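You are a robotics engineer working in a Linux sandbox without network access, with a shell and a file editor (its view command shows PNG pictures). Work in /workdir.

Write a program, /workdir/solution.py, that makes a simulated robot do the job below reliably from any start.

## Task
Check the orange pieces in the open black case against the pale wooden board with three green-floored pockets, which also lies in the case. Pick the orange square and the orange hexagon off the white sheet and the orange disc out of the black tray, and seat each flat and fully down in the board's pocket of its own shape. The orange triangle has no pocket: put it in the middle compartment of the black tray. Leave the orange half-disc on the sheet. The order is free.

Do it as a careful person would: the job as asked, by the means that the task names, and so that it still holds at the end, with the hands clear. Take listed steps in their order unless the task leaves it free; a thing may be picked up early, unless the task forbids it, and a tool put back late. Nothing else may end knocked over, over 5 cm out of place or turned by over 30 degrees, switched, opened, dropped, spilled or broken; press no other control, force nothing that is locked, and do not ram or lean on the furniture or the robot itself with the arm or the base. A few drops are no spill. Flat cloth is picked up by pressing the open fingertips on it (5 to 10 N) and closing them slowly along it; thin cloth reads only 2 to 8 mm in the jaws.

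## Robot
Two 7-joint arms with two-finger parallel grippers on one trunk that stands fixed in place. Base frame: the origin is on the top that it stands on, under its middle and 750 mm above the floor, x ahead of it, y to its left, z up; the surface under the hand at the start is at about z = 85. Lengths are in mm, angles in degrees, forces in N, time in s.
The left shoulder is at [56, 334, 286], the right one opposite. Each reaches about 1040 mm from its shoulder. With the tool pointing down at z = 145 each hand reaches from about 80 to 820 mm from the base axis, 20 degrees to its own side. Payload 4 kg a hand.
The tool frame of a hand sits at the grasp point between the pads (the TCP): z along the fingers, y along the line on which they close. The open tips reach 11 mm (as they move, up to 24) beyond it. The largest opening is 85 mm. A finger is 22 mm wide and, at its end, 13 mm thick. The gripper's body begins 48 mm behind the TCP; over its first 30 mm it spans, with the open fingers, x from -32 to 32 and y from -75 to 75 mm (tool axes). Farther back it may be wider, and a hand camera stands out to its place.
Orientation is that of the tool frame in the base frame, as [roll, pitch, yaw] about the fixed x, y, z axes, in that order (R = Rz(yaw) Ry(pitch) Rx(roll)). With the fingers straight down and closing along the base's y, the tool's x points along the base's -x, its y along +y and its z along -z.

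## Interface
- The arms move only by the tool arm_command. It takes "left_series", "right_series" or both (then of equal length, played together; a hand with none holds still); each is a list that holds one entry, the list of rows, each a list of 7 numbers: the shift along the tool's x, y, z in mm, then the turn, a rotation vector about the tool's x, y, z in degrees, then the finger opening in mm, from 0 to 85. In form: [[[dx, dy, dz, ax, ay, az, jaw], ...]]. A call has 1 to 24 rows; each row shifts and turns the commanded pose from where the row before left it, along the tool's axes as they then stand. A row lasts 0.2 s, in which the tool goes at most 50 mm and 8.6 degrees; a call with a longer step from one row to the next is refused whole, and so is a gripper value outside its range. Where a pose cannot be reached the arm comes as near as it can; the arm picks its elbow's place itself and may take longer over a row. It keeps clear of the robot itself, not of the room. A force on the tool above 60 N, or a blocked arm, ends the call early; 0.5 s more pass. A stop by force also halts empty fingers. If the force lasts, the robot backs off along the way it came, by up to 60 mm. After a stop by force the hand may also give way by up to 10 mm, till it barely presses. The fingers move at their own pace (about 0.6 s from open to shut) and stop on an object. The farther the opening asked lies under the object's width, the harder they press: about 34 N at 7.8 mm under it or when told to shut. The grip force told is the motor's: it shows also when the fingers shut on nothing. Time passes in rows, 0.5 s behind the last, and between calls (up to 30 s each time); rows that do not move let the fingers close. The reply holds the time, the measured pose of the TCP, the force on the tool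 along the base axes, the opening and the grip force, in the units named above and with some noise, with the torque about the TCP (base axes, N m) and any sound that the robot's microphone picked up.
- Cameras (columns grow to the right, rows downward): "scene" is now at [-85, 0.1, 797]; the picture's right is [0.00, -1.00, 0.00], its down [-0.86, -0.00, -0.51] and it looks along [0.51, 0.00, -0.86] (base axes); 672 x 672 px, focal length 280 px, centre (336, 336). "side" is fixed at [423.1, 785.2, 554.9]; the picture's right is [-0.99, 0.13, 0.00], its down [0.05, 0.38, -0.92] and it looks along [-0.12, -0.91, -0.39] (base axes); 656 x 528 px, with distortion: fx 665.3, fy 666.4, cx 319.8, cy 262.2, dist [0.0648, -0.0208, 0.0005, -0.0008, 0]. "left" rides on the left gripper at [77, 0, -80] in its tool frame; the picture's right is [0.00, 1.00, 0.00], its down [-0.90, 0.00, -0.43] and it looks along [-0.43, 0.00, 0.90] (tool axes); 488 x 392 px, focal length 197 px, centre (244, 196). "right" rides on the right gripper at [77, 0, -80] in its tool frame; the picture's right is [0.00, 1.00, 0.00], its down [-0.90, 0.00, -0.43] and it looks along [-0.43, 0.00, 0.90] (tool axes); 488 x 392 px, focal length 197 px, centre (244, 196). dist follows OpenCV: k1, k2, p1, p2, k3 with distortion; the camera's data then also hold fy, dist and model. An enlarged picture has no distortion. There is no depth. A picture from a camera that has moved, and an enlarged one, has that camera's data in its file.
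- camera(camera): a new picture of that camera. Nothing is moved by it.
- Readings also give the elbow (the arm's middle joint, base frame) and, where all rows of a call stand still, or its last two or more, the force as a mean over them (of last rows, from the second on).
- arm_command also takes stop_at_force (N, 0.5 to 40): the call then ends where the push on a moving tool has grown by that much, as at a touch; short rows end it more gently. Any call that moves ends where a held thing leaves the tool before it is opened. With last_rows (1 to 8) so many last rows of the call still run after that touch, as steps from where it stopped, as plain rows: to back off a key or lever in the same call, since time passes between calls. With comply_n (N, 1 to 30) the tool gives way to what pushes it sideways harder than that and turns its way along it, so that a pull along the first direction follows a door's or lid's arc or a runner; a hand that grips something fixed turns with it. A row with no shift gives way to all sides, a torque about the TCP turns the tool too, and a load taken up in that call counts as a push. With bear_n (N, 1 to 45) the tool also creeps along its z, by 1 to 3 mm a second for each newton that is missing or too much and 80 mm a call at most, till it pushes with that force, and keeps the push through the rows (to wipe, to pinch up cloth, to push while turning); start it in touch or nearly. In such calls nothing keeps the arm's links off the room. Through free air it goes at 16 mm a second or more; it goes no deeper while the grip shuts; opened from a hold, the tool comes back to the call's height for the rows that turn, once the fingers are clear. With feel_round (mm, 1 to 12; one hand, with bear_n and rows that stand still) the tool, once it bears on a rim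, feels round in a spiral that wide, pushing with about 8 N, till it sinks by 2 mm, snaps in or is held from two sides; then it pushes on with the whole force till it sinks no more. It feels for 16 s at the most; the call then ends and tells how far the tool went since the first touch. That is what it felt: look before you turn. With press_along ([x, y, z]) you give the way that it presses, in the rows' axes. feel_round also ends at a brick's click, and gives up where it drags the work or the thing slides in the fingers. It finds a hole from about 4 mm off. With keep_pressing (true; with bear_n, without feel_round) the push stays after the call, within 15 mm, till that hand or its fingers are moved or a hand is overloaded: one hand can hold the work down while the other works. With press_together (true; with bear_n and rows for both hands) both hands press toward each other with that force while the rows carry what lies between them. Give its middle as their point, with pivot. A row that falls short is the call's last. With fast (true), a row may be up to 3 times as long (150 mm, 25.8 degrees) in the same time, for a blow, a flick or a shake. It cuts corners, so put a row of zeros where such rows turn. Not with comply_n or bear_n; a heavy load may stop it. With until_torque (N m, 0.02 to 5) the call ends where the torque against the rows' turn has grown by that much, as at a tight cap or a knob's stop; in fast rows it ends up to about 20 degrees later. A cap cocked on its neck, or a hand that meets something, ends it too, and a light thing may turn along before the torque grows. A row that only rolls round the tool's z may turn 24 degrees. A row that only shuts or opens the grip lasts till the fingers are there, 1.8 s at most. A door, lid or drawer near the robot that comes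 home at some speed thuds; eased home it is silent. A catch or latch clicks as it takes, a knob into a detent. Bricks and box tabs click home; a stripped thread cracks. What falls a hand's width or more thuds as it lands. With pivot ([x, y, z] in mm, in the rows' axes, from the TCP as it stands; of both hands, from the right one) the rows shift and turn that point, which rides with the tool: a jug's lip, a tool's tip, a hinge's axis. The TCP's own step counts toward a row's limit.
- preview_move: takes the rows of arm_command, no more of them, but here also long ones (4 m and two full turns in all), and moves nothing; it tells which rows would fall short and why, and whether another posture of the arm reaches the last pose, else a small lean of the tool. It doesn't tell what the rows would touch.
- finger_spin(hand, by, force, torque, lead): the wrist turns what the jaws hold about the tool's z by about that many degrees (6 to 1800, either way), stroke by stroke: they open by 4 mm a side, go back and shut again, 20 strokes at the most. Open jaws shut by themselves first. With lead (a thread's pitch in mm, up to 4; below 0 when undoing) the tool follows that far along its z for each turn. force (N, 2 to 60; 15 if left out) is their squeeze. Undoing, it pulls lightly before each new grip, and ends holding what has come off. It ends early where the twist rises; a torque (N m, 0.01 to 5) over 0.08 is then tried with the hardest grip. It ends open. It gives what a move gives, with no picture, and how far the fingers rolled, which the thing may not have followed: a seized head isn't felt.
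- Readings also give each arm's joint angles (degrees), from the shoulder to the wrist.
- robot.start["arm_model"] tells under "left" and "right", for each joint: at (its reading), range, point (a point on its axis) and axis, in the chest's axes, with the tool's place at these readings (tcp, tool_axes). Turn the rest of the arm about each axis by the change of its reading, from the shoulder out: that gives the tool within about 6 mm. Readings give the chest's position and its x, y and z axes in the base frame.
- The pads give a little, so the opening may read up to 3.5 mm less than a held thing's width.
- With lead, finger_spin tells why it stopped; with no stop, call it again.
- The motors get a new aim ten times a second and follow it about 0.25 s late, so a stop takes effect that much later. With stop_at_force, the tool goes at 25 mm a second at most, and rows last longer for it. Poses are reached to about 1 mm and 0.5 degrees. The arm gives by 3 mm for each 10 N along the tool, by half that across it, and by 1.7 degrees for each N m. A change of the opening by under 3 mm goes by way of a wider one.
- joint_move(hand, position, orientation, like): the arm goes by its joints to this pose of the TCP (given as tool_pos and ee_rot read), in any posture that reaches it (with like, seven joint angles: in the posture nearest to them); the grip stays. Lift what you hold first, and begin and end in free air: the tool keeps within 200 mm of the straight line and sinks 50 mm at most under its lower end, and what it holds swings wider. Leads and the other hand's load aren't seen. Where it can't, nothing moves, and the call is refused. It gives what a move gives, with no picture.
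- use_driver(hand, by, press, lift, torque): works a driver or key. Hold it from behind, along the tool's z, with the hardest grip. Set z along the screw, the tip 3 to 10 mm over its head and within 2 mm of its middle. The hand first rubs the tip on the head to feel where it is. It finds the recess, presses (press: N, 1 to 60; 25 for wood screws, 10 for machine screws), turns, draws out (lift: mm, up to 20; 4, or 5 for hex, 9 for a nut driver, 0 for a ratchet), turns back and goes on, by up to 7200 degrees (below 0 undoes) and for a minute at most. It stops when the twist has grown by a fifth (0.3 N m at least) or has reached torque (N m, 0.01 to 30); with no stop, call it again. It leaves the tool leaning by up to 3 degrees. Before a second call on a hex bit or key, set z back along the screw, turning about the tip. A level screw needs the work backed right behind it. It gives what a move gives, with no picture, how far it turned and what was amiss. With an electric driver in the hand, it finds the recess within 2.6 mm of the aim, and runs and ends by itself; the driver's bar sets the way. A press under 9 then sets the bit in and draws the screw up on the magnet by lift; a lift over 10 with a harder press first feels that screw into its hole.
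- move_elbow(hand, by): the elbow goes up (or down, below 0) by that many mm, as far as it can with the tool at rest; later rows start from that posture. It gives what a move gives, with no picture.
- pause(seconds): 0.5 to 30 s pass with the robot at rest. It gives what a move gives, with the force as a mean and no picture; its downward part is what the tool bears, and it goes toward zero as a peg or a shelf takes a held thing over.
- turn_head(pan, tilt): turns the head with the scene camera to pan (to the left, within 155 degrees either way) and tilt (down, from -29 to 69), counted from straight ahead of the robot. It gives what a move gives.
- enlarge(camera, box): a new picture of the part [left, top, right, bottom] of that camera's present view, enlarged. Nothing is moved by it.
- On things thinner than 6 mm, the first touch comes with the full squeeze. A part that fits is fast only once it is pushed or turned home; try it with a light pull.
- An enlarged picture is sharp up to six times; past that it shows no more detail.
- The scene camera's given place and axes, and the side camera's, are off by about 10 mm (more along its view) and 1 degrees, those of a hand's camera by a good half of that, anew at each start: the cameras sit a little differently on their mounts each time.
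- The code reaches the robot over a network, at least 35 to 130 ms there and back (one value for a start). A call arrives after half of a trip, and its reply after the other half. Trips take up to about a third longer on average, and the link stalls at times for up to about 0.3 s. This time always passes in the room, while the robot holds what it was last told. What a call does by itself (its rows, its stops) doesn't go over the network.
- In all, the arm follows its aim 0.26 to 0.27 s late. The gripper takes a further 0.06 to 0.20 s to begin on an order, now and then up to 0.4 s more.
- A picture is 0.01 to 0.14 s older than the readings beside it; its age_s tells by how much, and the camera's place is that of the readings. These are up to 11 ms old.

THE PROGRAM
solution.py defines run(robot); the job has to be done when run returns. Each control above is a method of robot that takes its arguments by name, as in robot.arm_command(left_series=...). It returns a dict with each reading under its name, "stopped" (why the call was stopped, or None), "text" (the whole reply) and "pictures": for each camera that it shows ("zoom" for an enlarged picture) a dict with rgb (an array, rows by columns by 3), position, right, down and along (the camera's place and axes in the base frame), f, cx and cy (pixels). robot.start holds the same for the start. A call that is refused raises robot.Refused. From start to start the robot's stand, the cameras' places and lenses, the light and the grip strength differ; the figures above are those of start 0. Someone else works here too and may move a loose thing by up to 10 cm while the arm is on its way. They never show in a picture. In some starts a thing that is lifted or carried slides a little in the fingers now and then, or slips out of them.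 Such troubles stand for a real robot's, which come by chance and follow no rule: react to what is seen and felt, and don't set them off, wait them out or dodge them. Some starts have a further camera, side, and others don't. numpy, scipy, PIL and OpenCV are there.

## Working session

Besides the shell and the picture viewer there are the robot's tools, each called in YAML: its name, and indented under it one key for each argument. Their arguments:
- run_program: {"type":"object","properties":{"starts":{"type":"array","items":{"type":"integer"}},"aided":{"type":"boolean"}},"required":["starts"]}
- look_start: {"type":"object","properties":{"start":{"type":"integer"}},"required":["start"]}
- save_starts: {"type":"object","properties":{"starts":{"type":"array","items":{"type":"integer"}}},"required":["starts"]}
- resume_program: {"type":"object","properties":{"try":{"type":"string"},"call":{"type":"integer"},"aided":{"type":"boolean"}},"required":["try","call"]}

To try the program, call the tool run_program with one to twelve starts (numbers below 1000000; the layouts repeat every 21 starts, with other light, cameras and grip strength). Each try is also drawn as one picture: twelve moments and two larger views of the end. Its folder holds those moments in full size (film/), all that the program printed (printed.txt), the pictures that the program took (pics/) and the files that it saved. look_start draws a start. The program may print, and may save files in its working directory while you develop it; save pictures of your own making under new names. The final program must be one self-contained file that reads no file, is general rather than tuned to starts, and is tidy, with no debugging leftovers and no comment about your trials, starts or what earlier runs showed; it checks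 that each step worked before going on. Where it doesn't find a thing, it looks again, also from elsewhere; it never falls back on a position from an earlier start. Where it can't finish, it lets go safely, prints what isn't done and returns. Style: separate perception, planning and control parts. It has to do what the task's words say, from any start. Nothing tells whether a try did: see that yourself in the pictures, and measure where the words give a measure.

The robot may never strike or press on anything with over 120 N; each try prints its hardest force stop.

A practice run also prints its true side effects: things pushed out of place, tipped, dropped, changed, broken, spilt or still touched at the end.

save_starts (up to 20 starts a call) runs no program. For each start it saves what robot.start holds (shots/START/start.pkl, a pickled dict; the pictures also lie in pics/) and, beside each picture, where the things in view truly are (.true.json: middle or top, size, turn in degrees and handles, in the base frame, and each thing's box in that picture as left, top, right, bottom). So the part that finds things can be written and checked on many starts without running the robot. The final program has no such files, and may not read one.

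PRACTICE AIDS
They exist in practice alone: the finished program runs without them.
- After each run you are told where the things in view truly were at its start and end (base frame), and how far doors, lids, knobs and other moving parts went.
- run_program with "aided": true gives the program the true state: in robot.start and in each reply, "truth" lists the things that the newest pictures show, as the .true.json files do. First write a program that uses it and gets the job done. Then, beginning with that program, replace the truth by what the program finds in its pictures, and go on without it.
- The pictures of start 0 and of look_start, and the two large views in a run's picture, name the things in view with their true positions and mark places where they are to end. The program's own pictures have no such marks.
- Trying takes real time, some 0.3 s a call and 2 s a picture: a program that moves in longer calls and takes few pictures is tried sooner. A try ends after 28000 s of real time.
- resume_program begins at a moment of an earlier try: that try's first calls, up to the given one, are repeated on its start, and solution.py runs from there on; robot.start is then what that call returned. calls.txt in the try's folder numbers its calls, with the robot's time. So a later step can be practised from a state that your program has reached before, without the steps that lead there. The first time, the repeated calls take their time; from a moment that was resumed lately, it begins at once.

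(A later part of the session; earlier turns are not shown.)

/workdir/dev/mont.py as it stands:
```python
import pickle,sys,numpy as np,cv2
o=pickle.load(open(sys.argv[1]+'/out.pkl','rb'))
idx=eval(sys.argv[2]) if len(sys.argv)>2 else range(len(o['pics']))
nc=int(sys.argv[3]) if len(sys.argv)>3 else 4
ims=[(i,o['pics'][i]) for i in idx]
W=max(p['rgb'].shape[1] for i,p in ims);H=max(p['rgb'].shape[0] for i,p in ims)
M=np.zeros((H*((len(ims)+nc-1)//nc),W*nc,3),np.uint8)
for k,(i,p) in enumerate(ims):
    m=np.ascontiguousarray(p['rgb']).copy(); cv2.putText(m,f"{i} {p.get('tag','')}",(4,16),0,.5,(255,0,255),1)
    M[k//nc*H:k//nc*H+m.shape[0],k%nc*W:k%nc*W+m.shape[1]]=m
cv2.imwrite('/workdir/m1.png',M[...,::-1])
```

```bash
cd /workdir && python3 -c "
import pickle,numpy as np
np.set_printoptions(precision=1,suppress=True,linewidth=200)
for i in range(20):
    s=pickle.load(open(f'shots/{i}/start.pkl','rb'))
    print(i,list(s['pictures']),s['left_tool_pos'],s['left_ee_rot'],s['left_joint angles'],s['right_tool_pos'],s['right_ee_rot'],s['chest position'],s['head pan, tilt'],np.array(s['pictures']['scene']['position']), round(s['pictures']['scene']['f']))
print(s.keys()); print(s['arm_model']['left'])
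"
```

```text
0 ['scene', 'right', 'left', 'side'] [395.6, 234.9, 339.8] [180.0, 0.0, -180.0] [-42.9, 34.0, -97.4, 93.3, 33.7, 91.4, 125.0] [347.2, -144.8, 391.5] [-180.0, 0.0, 180.0] [-0.1, 0.1, 286.0] [0.1, 59.4] [-85.    0.1 797. ] 280
1 ['scene', 'right', 'left', 'side'] [382.6, 255.1, 343.5] [-180.0, 0.0, -180.0] [119.3, -22.7, 82.0, 98.5, 22.6, 85.2, 140.0] [539.7, -64.7, 333.5] [-180.0, 0.1, -179.9] [-0.1, 0.0, 285.9] [27.1, 64.9] [-100.1   30.7  790.2] 280
2 ['scene', 'right', 'left', 'side'] [430.5, 161.9, 369.4] [180.0, 0.0, -180.0] [-2.2, 16.0, -36.4, 79.5, 9.4, 87.5, 146.5] [494.0, -226.5, 310.4] [-180.0, 0.0, 180.0] [0.0, -0.1, 285.8] [14.4, 54.2] [-80.8  20.4 804.3] 334
3 ['scene', 'right', 'left', 'side'] [330.9, 178.9, 387.3] [-180.0, 0.0, -180.0] [24.6, -0.4, -4.2, 92.2, 0.0, 88.2, 151.2] [348.1, -142.5, 410.8] [180.0, 0.0, -180.0] [0.0, -0.0, 285.8] [-5.4, 50.5] [-74.2  -8.1 809.7] 294
4 ['scene', 'right', 'left', 'side'] [309.6, 213.3, 395.4] [-180.0, 0.0, -180.0] [87.9, -11.7, 50.7, 96.6, 9.1, 90.9, 142.3] [526.3, -134.8, 361.1] [179.9, 0.0, 180.0] [0.0, 0.0, 285.9] [12.7, 58.1] [-85.2  16.9 798.8] 255
5 ['scene', 'right', 'left', 'side'] [349.3, 139.9, 385.5] [-180.0, 0.0, 180.0] [10.2, 5.5, -25.6, 86.9, 2.4, 88.1, 144.2] [502.6, -206.5, 330.5] [180.0, 0.0, -180.0] [0.0, -0.1, 285.9] [-14.8, 59.8] [-88.  -19.  796.5] 305
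6 ['scene', 'right', 'left', 'side'] [332.9, 175.6, 370.3] [180.0, 0.0, -180.0] [22.7, 0.2, -6.5, 94.7, 0.0, 85.1, 150.7] [338.2, -164.8, 412.0] [-180.0, 0.0, -180.0] [0.2, -0.1, 285.8] [-5.3, 60.2] [-86.4  -6.9 796. ] 286
7 ['scene', 'right', 'left', 'side'] [491.7, 395.7, 355.4] [180.0, 0.1, 180.0] [24.3, 20.5, 49.5, 78.6, -15.4, 87.8, -156.1] [527.0, -131.8, 316.7] [179.9, 0.0, -179.9] [-0.2, 0.0, 285.6] [-2.1, 55.3] [-79.7  -3.  802.6] 287
8 ['scene', 'right', 'left', 'side'] [411.5, 205.2, 363.5] [180.0, 0.0, 180.0] [-13.0, 11.5, -40.1, 86.1, 7.4, 85.1, 152.8] [552.4, -207.5, 281.9] [-179.9, 0.0, 179.9] [-0.1, 0.1, 285.8] [-13.2, 49.7] [-75.3 -19.9 810.8] 280
9 ['scene', 'right', 'left', 'side'] [413.4, 201.4, 310.9] [180.0, 0.0, -180.0] [-18.8, 15.4, -49.6, 93.7, 12.0, 76.5, 147.4] [363.3, -98.1, 389.6] [-180.0, 0.0, 180.0] [-0.1, 0.0, 285.8] [13.0, 50.0] [-75.6  19.6 810.3] 338
10 ['scene', 'right', 'left', 'side'] [452.0, 301.5, 353.0] [-180.0, 0.0, 180.0] [-44.2, 26.2, -75.1, 84.0, 25.3, 88.9, 150.2] [604.6, -166.1, 310.6] [-180.0, 0.0, 180.0] [-0.1, 0.2, 285.7] [26.0, 61.3] [-94.9  31.8 794.7] 297
11 ['scene', 'right', 'left', 'side'] [468.7, 275.1, 360.5] [180.0, 0.0, 180.0] [-37.4, 29.9, -76.3, 79.4, 29.0, 92.5, 144.5] [502.4, -206.9, 368.5] [-180.0, 0.0, 180.0] [-0.0, -0.0, 285.9] [21.7, 56.8] [-87.   29.  800.6] 272
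12 ['scene', 'right', 'left', 'side'] [417.4, 192.8, 324.1] [180.0, 0.0, 180.0] [5.0, 11.4, -19.5, 91.3, 3.9, 78.0, 155.1] [346.4, -146.5, 382.2] [180.0, 0.0, -180.0] [0.0, -0.0, 285.9] [9.2, 49.7] [-74.   13.9 810.9] 339
13 ['scene', 'right', 'left', 'side'] [398.5, 228.9, 344.0] [-180.0, 0.0, 180.0] [-41.2, 20.5, -79.0, 91.9, 20.2, 84.4, 140.9] [539.4, -66.5, 281.7] [180.0, 0.0, -180.0] [-0.0, -0.1, 285.8] [-5.5, 53.7] [-78.   -7.9 804.9] 276
14 ['scene', 'right', 'left', 'side'] [401.5, 225.2, 353.1] [180.0, 0.1, -180.0] [-40.9, 29.7, -91.7, 89.9, 29.8, 90.8, 129.4] [511.7, -182.9, 388.9] [-180.0, 0.0, 179.9] [-0.0, 0.1, 285.8] [-13.7, 67.0] [-97.8 -15.1 787.7] 266
15 ['scene', 'right', 'left', 'side'] [427.9, 168.3, 357.3] [180.0, 0.0, -180.0] [-0.7, 14.8, -32.4, 82.5, 7.9, 85.0, 148.5] [525.7, -136.7, 281.9] [180.0, 0.0, 180.0] [-0.1, -0.1, 285.7] [11.4, 52.4] [-77.7  16.6 806.8] 290
16 ['scene', 'right', 'left', 'side'] [429.0, 165.2, 353.4] [-180.0, 0.0, 180.0] [0.7, 15.0, -31.0, 82.7, 7.7, 84.3, 148.4] [499.1, -215.2, 324.0] [-180.0, 0.0, -180.0] [0.1, -0.0, 285.7] [11.3, 58.2] [-84.9  15.1 798.6] 282
17 ['scene', 'right', 'left', 'side'] [408.8, 210.8, 333.0] [-180.0, 0.0, -180.0] [-36.4, 29.1, -85.8, 91.2, 29.0, 86.8, 129.5] [600.1, -182.4, 317.6] [180.0, 0.1, -180.0] [0.1, 0.0, 285.9] [-2.0, 56.1] [-80.7  -2.7 801.5] 337
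18 ['scene', 'right', 'left', 'side'] [414.5, 199.0, 309.1] [-179.9, 0.1, 180.0] [-26.9, 20.4, -64.3, 93.5, 18.8, 77.9, 140.1] [495.5, -222.7, 330.7] [180.0, 0.0, -180.0] [-0.1, 0.0, 285.8] [2.2, 60.4] [-86.5   2.8 795.8] 336
19 ['scene', 'right', 'left', 'side'] [423.0, 180.5, 348.9] [180.0, 0.1, -180.0] [-10.5, 15.4, -43.5, 85.3, 10.7, 83.5, 146.8] [498.4, -216.2, 384.4] [180.0, 0.0, 180.0] [-0.1, 0.0, 285.9] [-8.5, 50.0] [-74.3 -12.8 810.4] 278
dict_keys(['stopped', 'text', 'time', 'left_tool_pos', 'left_ee_rot', 'left_force', 'left_torque', 'left_finger_gap', 'left_gripper_force', 'left_joint angles', 'left_elbow', 'right_tool_pos', 'right_ee_rot', 'right_force', 'right_torque', 'right_finger_gap', 'right_gripper_force', 'right_joint angles', 'right_elbow', 'chest position', 'chest axes', 'head pan, tilt', 'pictures', 'arm_model'])
{'at': [-10.54, 15.43, -43.5, 85.26, 10.69, 83.5, 146.84], 'range': [[-175.0, 175.0], [-126.0, 126.0], [-175.0, 175.0], [2.0, 145.0], [-175.0, 175.0], [-117.0, 117.0], [-175.0, 175.0]], 'point': [[60.0, 330.0, -128.3], [59.0, 335.3, 0.0], [112.9, 351.8, 202.8], [164.6, 356.7, 406.8], [334.8, 238.2, 384.5], [422.8, 180.5, 372.5], [422.9, 180.5, 205.1]], 'axis': [[0.0, 0.0, -1.0], [-0.1829, 0.9831, 0.0], [0.2616, 0.0487, 0.9639], [0.5198, 0.8344, -0.1832], [0.8321, -0.543, -0.1126], [0.5466, 0.8374, 0.0011], [0.0011, 0.0006, -1.0]], 'slides': [False, False, False, False, False, False, False], 'tcp': [423.0, 180.6, 63.0], 'tool_axes': [[-1.0, -0.0004, -0.0011], [-0.0004, 1.0, 0.0006], [0.0011, 0.0006, -1.0]]}
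```

```bash
cd /workdir && python3 -c "
import pickle
for r in ['003_start0','004_start3','005_start1']:
    o=pickle.load(open('runs/'+r+'/out.pkl','rb'))
    print(r,len(o['pics']))
    for i,p in enumerate(o['pics']):
        s=p['state']
        print('  ',i,p['cam'],p['tag'],'box' in p, round(p['f']), s and s['left_tool_pos'], s and s['left_ee_rot'])
"; python3 dev/mont.py runs/004_start3 "range(0,12)" 4
```

```text
003_start0 26
   0 left  False 197 [331.2, 119.0, 219.5] [179.9, -0.1, 180.0]
   1 left  True 385 [331.2, 119.0, 219.5] [179.9, -0.1, 180.0]
   2 left  False 197 [310.0, 40.6, 200.8] [180.0, -0.2, 180.0]
   3 left  True 369 [310.0, 40.6, 200.8] [180.0, -0.2, 180.0]
   4 left  False 197 [299.5, 19.0, 160.7] [-179.9, 0.3, -180.0]
   5 left  True 307 [299.5, 19.0, 160.7] [-179.9, 0.3, -180.0]
   6 left  False 197 [280.9, 59.7, 159.8] [-179.7, 0.1, 135.1]
   7 left  True 345 [280.9, 59.7, 159.8] [-179.7, 0.1, 135.1]
   8 left  False 197 [269.0, 60.3, 159.0] [-179.8, 0.1, 89.8]
   9 left  True 355 [269.0, 60.3, 159.0] [-179.8, 0.1, 89.8]
   10 left  False 197 [280.3, 60.2, 159.6] [179.7, 15.1, 135.0]
   11 left  True 339 [280.3, 60.2, 159.6] [179.7, 15.1, 135.0]
   12 left  False 197 [302.8, 43.3, 171.3] [179.7, -9.6, 178.9]
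   13 left  True 339 [302.8, 43.3, 171.3] [179.7, -9.6, 178.9]
   14 left  False 197 [300.2, -0.6, 159.9] [179.8, -0.1, -134.8]
   15 left  True 323 [300.2, -0.6, 159.9] [179.8, -0.1, -134.8]
   16 left  False 197 [290.3, 20.4, 159.2] [179.9, 0.1, -90.0]
   17 left  True 321 [290.3, 20.4, 159.2] [179.9, 0.1, -90.0]
   18 left  False 197 [289.7, 19.9, 160.3] [-179.6, -20.3, -90.4]
   19 left  True 335 [289.7, 19.9, 160.3] [-179.6, -20.3, -90.4]
   20 left  False 197 [290.5, 80.1, 200.9] [180.0, -20.1, -45.0]
   21 left  True 408 [290.5, 80.1, 200.9] [180.0, -20.1, -45.0]
   22 left  False 197 [329.8, 160.3, 199.9] [179.6, 0.2, -135.1]
   23 left  True 294 [329.8, 160.3, 199.9] [179.6, 0.2, -135.1]
   24 left  False 197 [330.0, 159.9, 199.8] [-179.6, 0.1, -180.0]
   25 left  True 352 [330.0, 159.9, 199.8] [-179.6, 0.1, -180.0]
004_start3 9
   0 left  True 401 [339.4, 189.8, 104.8] [-180.0, 0.1, -180.0]
   1 left  True 401 [340.4, 190.0, 108.9] [180.0, -0.1, -180.0]
   2 left  False 197 [497.6, 201.4, 201.2] [-179.8, -0.2, 179.8]
   3 left  True 444 [497.6, 201.4, 201.2] [-179.8, -0.2, 179.8]
   4 left  False 197 [557.1, 178.0, 192.6] [179.7, -0.2, 114.8]
   5 left  True 458 [557.1, 178.0, 192.6] [179.7, -0.2, 114.8]
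   6 side  True 796 [557.1, 178.0, 192.6] [179.7, -0.2, 114.8]
   7 side  True 1100 [557.1, 178.0, 192.6] [179.7, -0.2, 114.8]
   8 scene  True 944 [557.1, 178.0, 192.6] [179.7, -0.2, 114.8]
005_start1 6
   0 left  True 338 [269.6, 151.4, 188.8] [-179.9, -0.2, -179.8]
   1 left  True 328 [250.9, 107.7, 171.4] [-179.9, -9.9, -135.4]
   2 left  True 333 [251.1, 120.4, 169.1] [-180.0, -15.1, -79.9]
   3 left lid False 197 [531.3, 277.7, 168.7] [179.7, 10.0, -180.0]
   4 left lid False 197 [528.4, 281.8, 301.3] [-179.8, 10.1, -179.9]
   5 left lid False 197 [559.5, 280.8, 400.4] [-179.8, -0.2, -180.0]Traceback (most recent call last):
  File "/workdir/dev/mont.py", line 5, in <module>
    ims=[(i,o['pics'][i]) for i in idx]
            ~~~~~~~~~^^^
IndexError: list index out of range
```

View /workdir/m1.png

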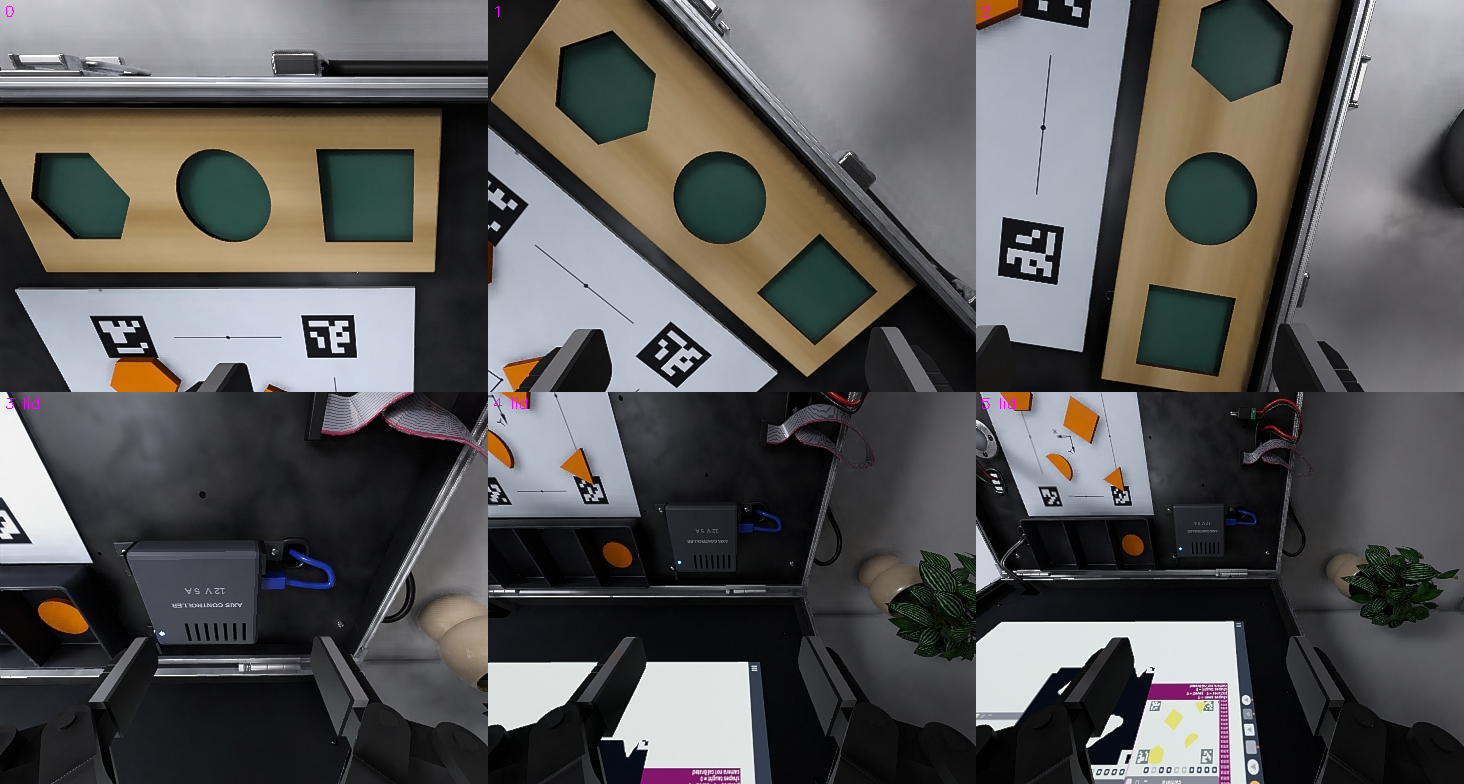

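```bash
cd /workdir && python3 dev/mont.py runs/004_start3 "range(0,9)" 3 && cp m1.png m2.png && python3 dev/mont.py runs/003_start0 "[0,1,20,21,22,23,24,25]" 4
```

```text
(no output)
```

View /workdir/m2.png

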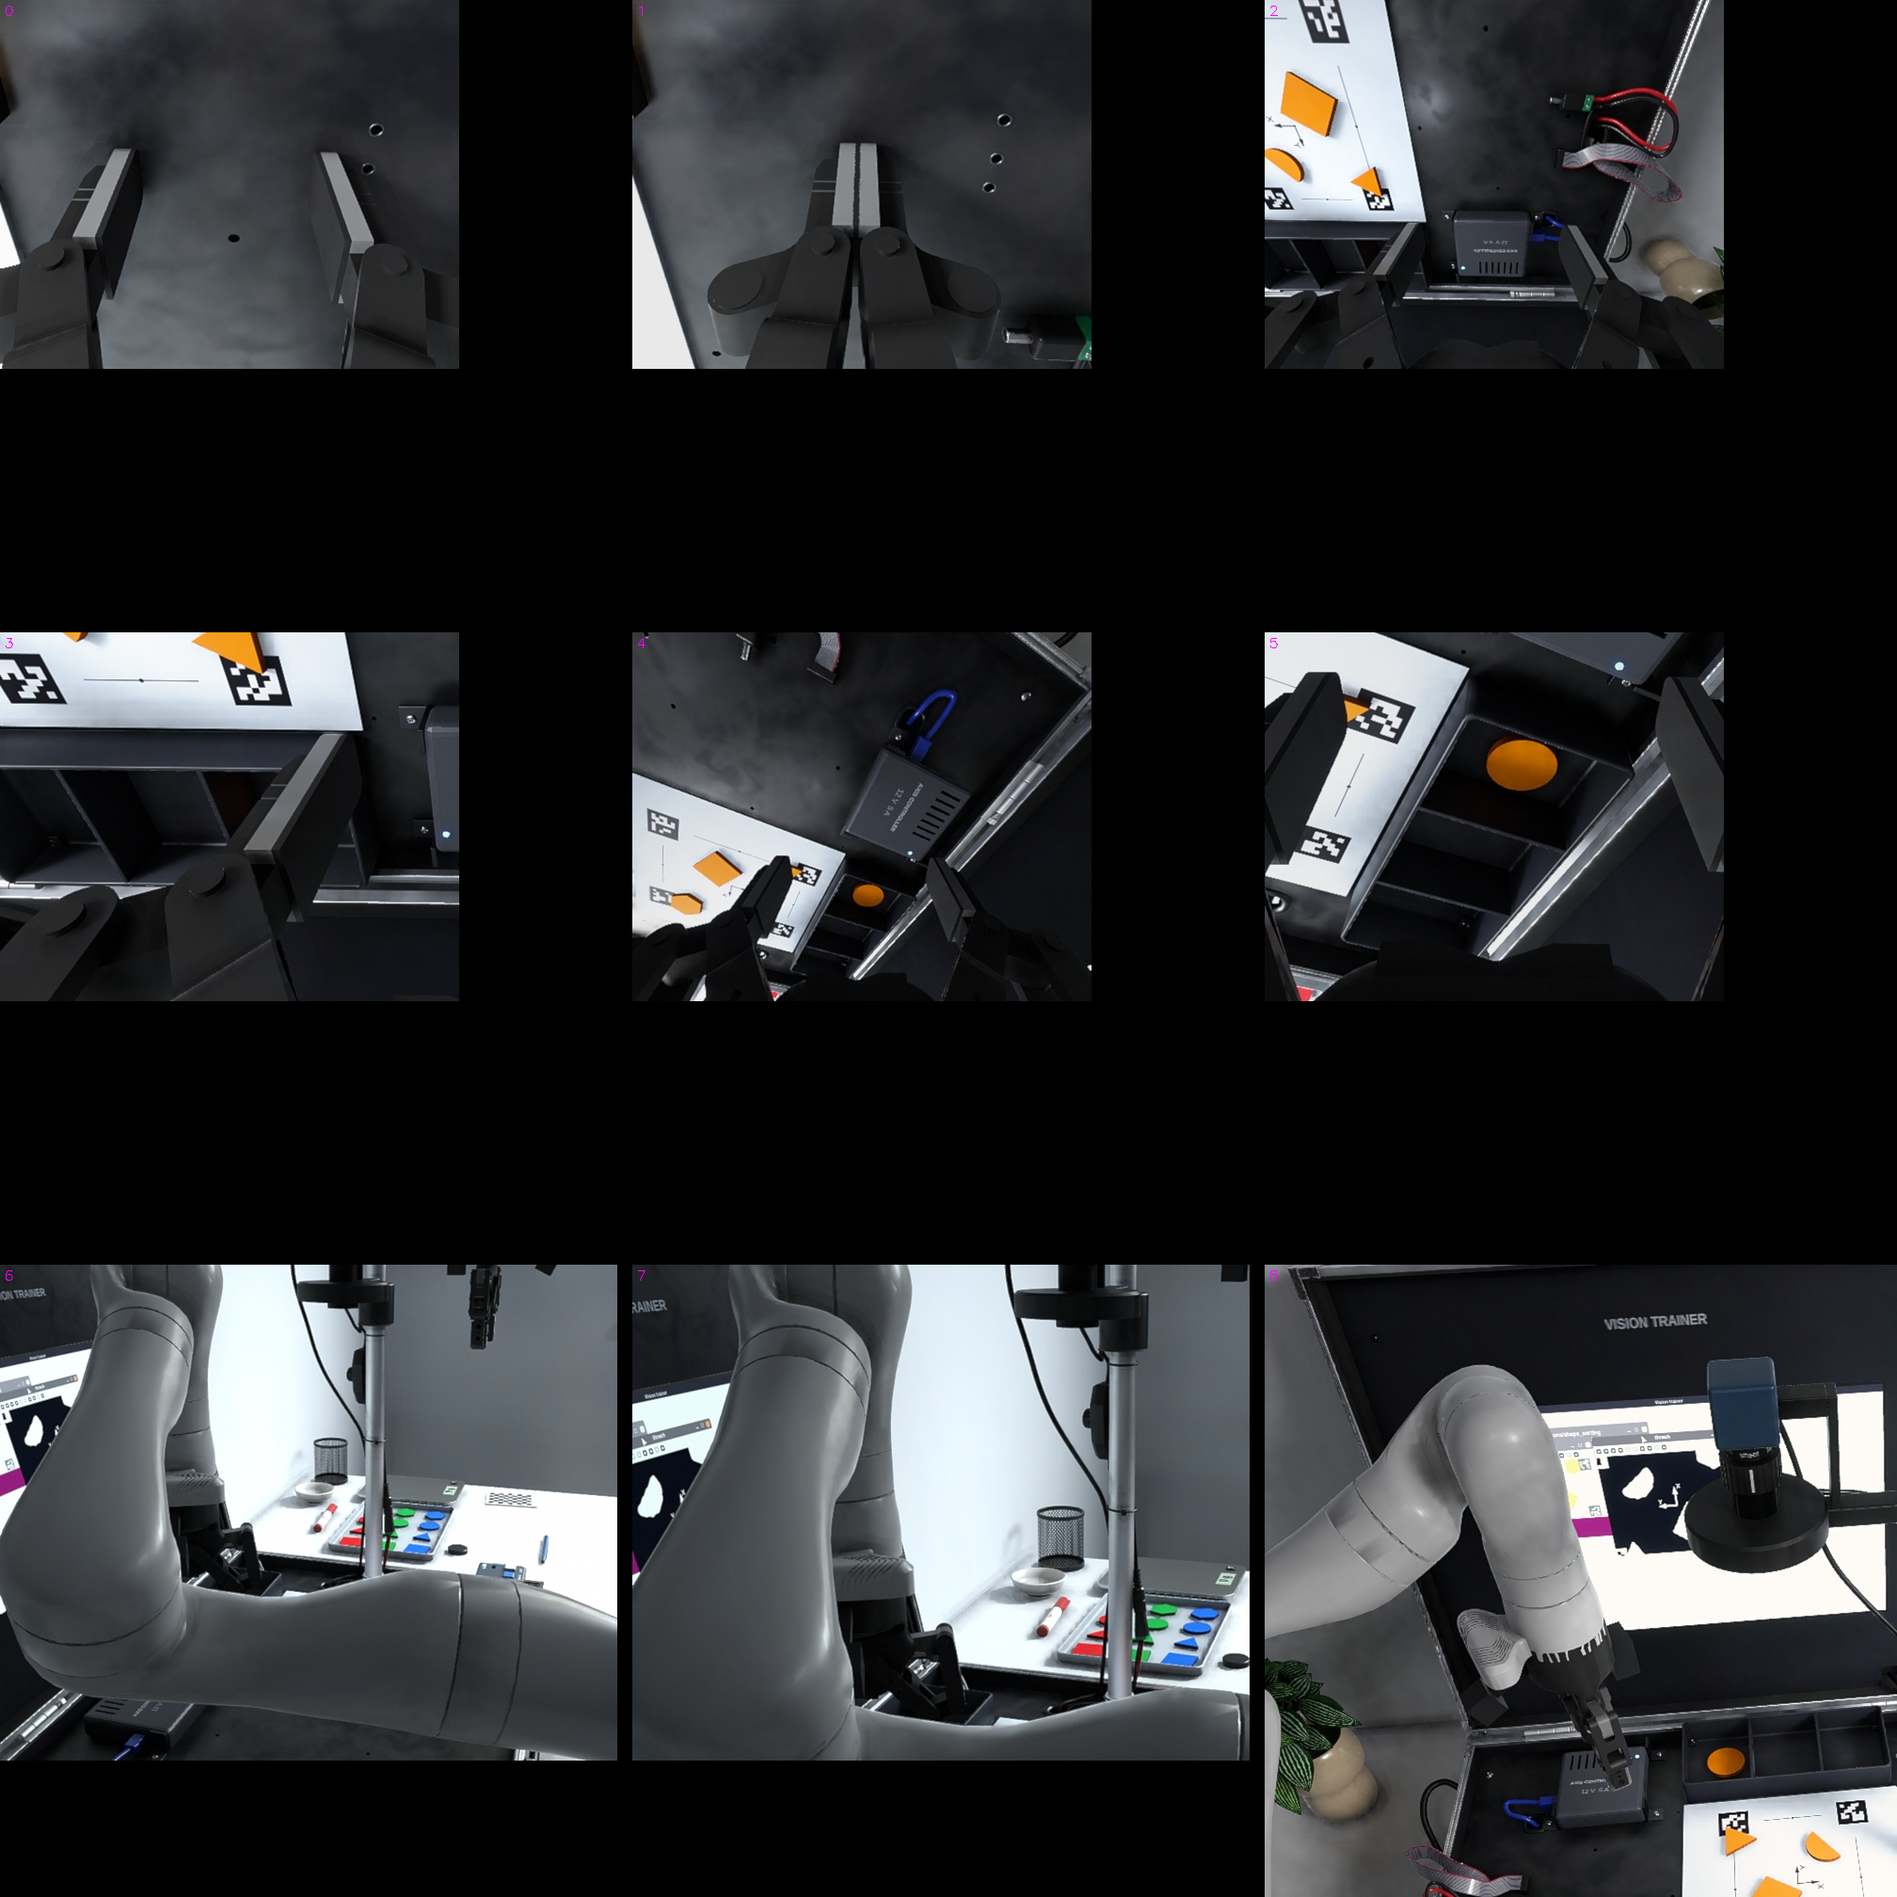

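View /workdir/m1.png

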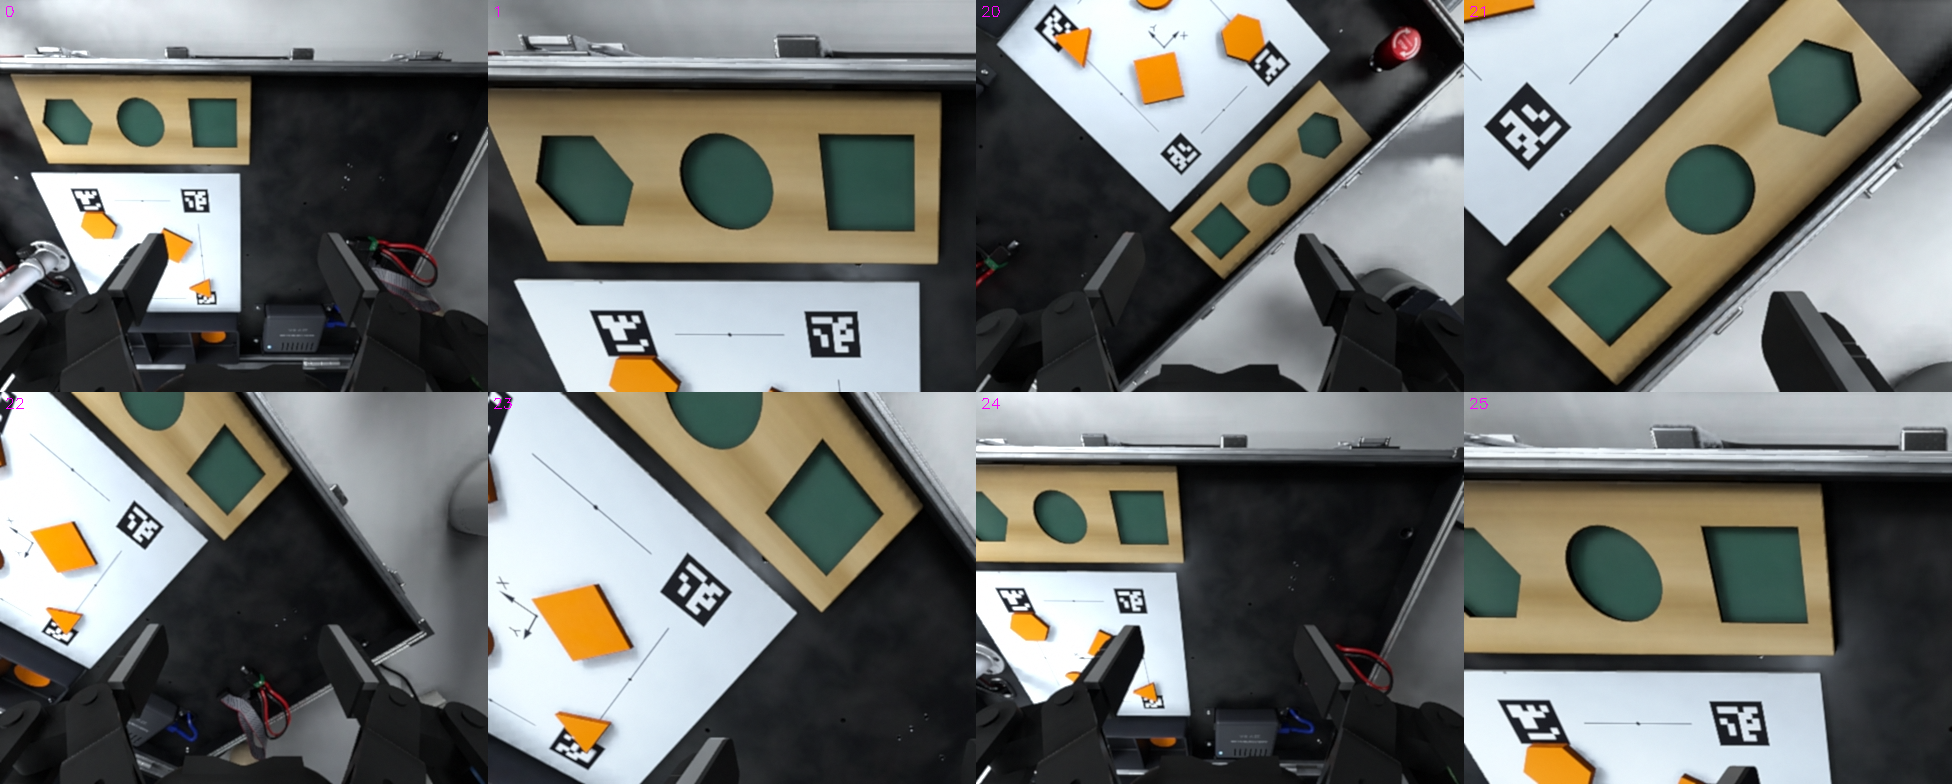

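```bash
cd /workdir && python3 -c "
import pickle,numpy as np,cv2
for i in range(20):
    s=pickle.load(open(f'shots/{i}/start.pkl','rb'))
    print(i,[(c,p['rgb'].shape[:2],round(p['f'],1),p['cx'],p['cy'],'dist' in p) for c,p in s['pictures'].items() if c!='right'])
print(s['pictures']['left'].keys())
M=np.zeros((4*336,5*400,3),np.uint8)
for i in range(20):
    s=pickle.load(open(f'shots/{i}/start.pkl','rb'));p=s['pictures']['scene']
    A=np.array([p['right'],p['down'],p['along']]).T
    X,Y=np.meshgrid(np.linspace(750,80,336),np.linspace(450,-350,400),indexing='ij')
    c=(np.stack([X,Y,X*0+90],-1)-p['position'])@A
    u=(p['cx']+p['f']*c[...,0]/c[...,2]-.5).astype('f4');v=(p['cy']+p['f']*c[...,1]/c[...,2]-.5).astype('f4')
    M[i//5*336:i//5*336+336,i%5*400:i%5*400+400]=cv2.remap(p['rgb'],u,v,1)
cv2.imwrite('m1.png',M[...,::-1])
"
```

```text
0 [('scene', (672, 672), 280.0, 336.0, 336.0, False), ('left', (392, 488), 197.3, 244.0, 196.0, False), ('side', (528, 656), 665.3, 319.8, 262.2, True)]
1 [('scene', (672, 672), 279.9, 336.0, 336.0, False), ('left', (392, 488), 197.3, 244.0, 196.0, False), ('side', (528, 656), 711.7, 319.8, 262.2, True)]
2 [('scene', (672, 672), 333.6, 336.0, 336.0, False), ('left', (392, 488), 197.3, 244.0, 196.0, False), ('side', (528, 656), 592.7, 319.8, 262.2, True)]
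3 [('scene', (672, 672), 293.6, 336.0, 336.0, False), ('left', (392, 488), 197.3, 244.0, 196.0, False), ('side', (528, 656), 711.7, 319.8, 262.2, True)]
4 [('scene', (672, 672), 255.1, 336.0, 336.0, False), ('left', (392, 488), 197.3, 244.0, 196.0, False), ('side', (528, 656), 711.7, 319.8, 262.2, True)]
5 [('scene', (672, 672), 304.6, 336.0, 336.0, False), ('left', (392, 488), 197.3, 244.0, 196.0, False), ('side', (528, 656), 711.7, 319.8, 262.2, True)]
6 [('scene', (672, 672), 286.1, 336.0, 336.0, False), ('left', (392, 488), 197.3, 244.0, 196.0, False), ('side', (528, 656), 633.7, 319.8, 262.2, True)]
7 [('scene', (672, 672), 287.0, 336.0, 336.0, False), ('left', (392, 488), 197.3, 244.0, 196.0, False), ('side', (528, 656), 686.5, 319.8, 262.2, True)]
8 [('scene', (672, 672), 279.8, 336.0, 336.0, False), ('left', (392, 488), 197.3, 244.0, 196.0, False), ('side', (528, 656), 636.3, 319.8, 262.2, True)]
9 [('scene', (672, 672), 337.9, 336.0, 336.0, False), ('left', (392, 488), 197.3, 244.0, 196.0, False), ('side', (528, 656), 590.5, 319.8, 262.2, True)]
10 [('scene', (672, 672), 297.0, 336.0, 336.0, False), ('left', (392, 488), 197.3, 244.0, 196.0, False), ('side', (528, 656), 711.7, 319.8, 262.2, True)]
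11 [('scene', (672, 672), 272.1, 336.0, 336.0, False), ('left', (392, 488), 197.3, 244.0, 196.0, False), ('side', (528, 656), 611.5, 319.8, 262.2, True)]
12 [('scene', (672, 672), 338.9, 336.0, 336.0, False), ('left', (392, 488), 197.3, 244.0, 196.0, False), ('side', (528, 656), 711.7, 319.8, 262.2, True)]
13 [('scene', (672, 672), 276.5, 336.0, 336.0, False), ('left', (392, 488), 197.3, 244.0, 196.0, False), ('side', (528, 656), 701.2, 319.8, 262.2, True)]
14 [('scene', (672, 672), 265.9, 336.0, 336.0, False), ('left', (392, 488), 197.3, 244.0, 196.0, False), ('side', (528, 656), 711.7, 319.8, 262.2, True)]
15 [('scene', (672, 672), 290.3, 336.0, 336.0, False), ('left', (392, 488), 197.3, 244.0, 196.0, False), ('side', (528, 656), 693.5, 319.8, 262.2, True)]
16 [('scene', (672, 672), 281.6, 336.0, 336.0, False), ('left', (392, 488), 197.3, 244.0, 196.0, False), ('side', (528, 656), 618.3, 319.8, 262.2, True)]
17 [('scene', (672, 672), 337.1, 336.0, 336.0, False), ('left', (392, 488), 197.3, 244.0, 196.0, False), ('side', (528, 656), 711.7, 319.8, 262.2, True)]
18 [('scene', (672, 672), 336.5, 336.0, 336.0, False), ('left', (392, 488), 197.3, 244.0, 196.0, False), ('side', (528, 656), 711.7, 319.8, 262.2, True)]
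19 [('scene', (672, 672), 278.5, 336.0, 336.0, False), ('left', (392, 488), 197.3, 244.0, 196.0, False), ('side', (528, 656), 711.7, 319.8, 262.2, True)]
dict_keys(['position', 'right', 'down', 'along', 'f', 'cx', 'cy', 'age_s', 'rgb'])
```

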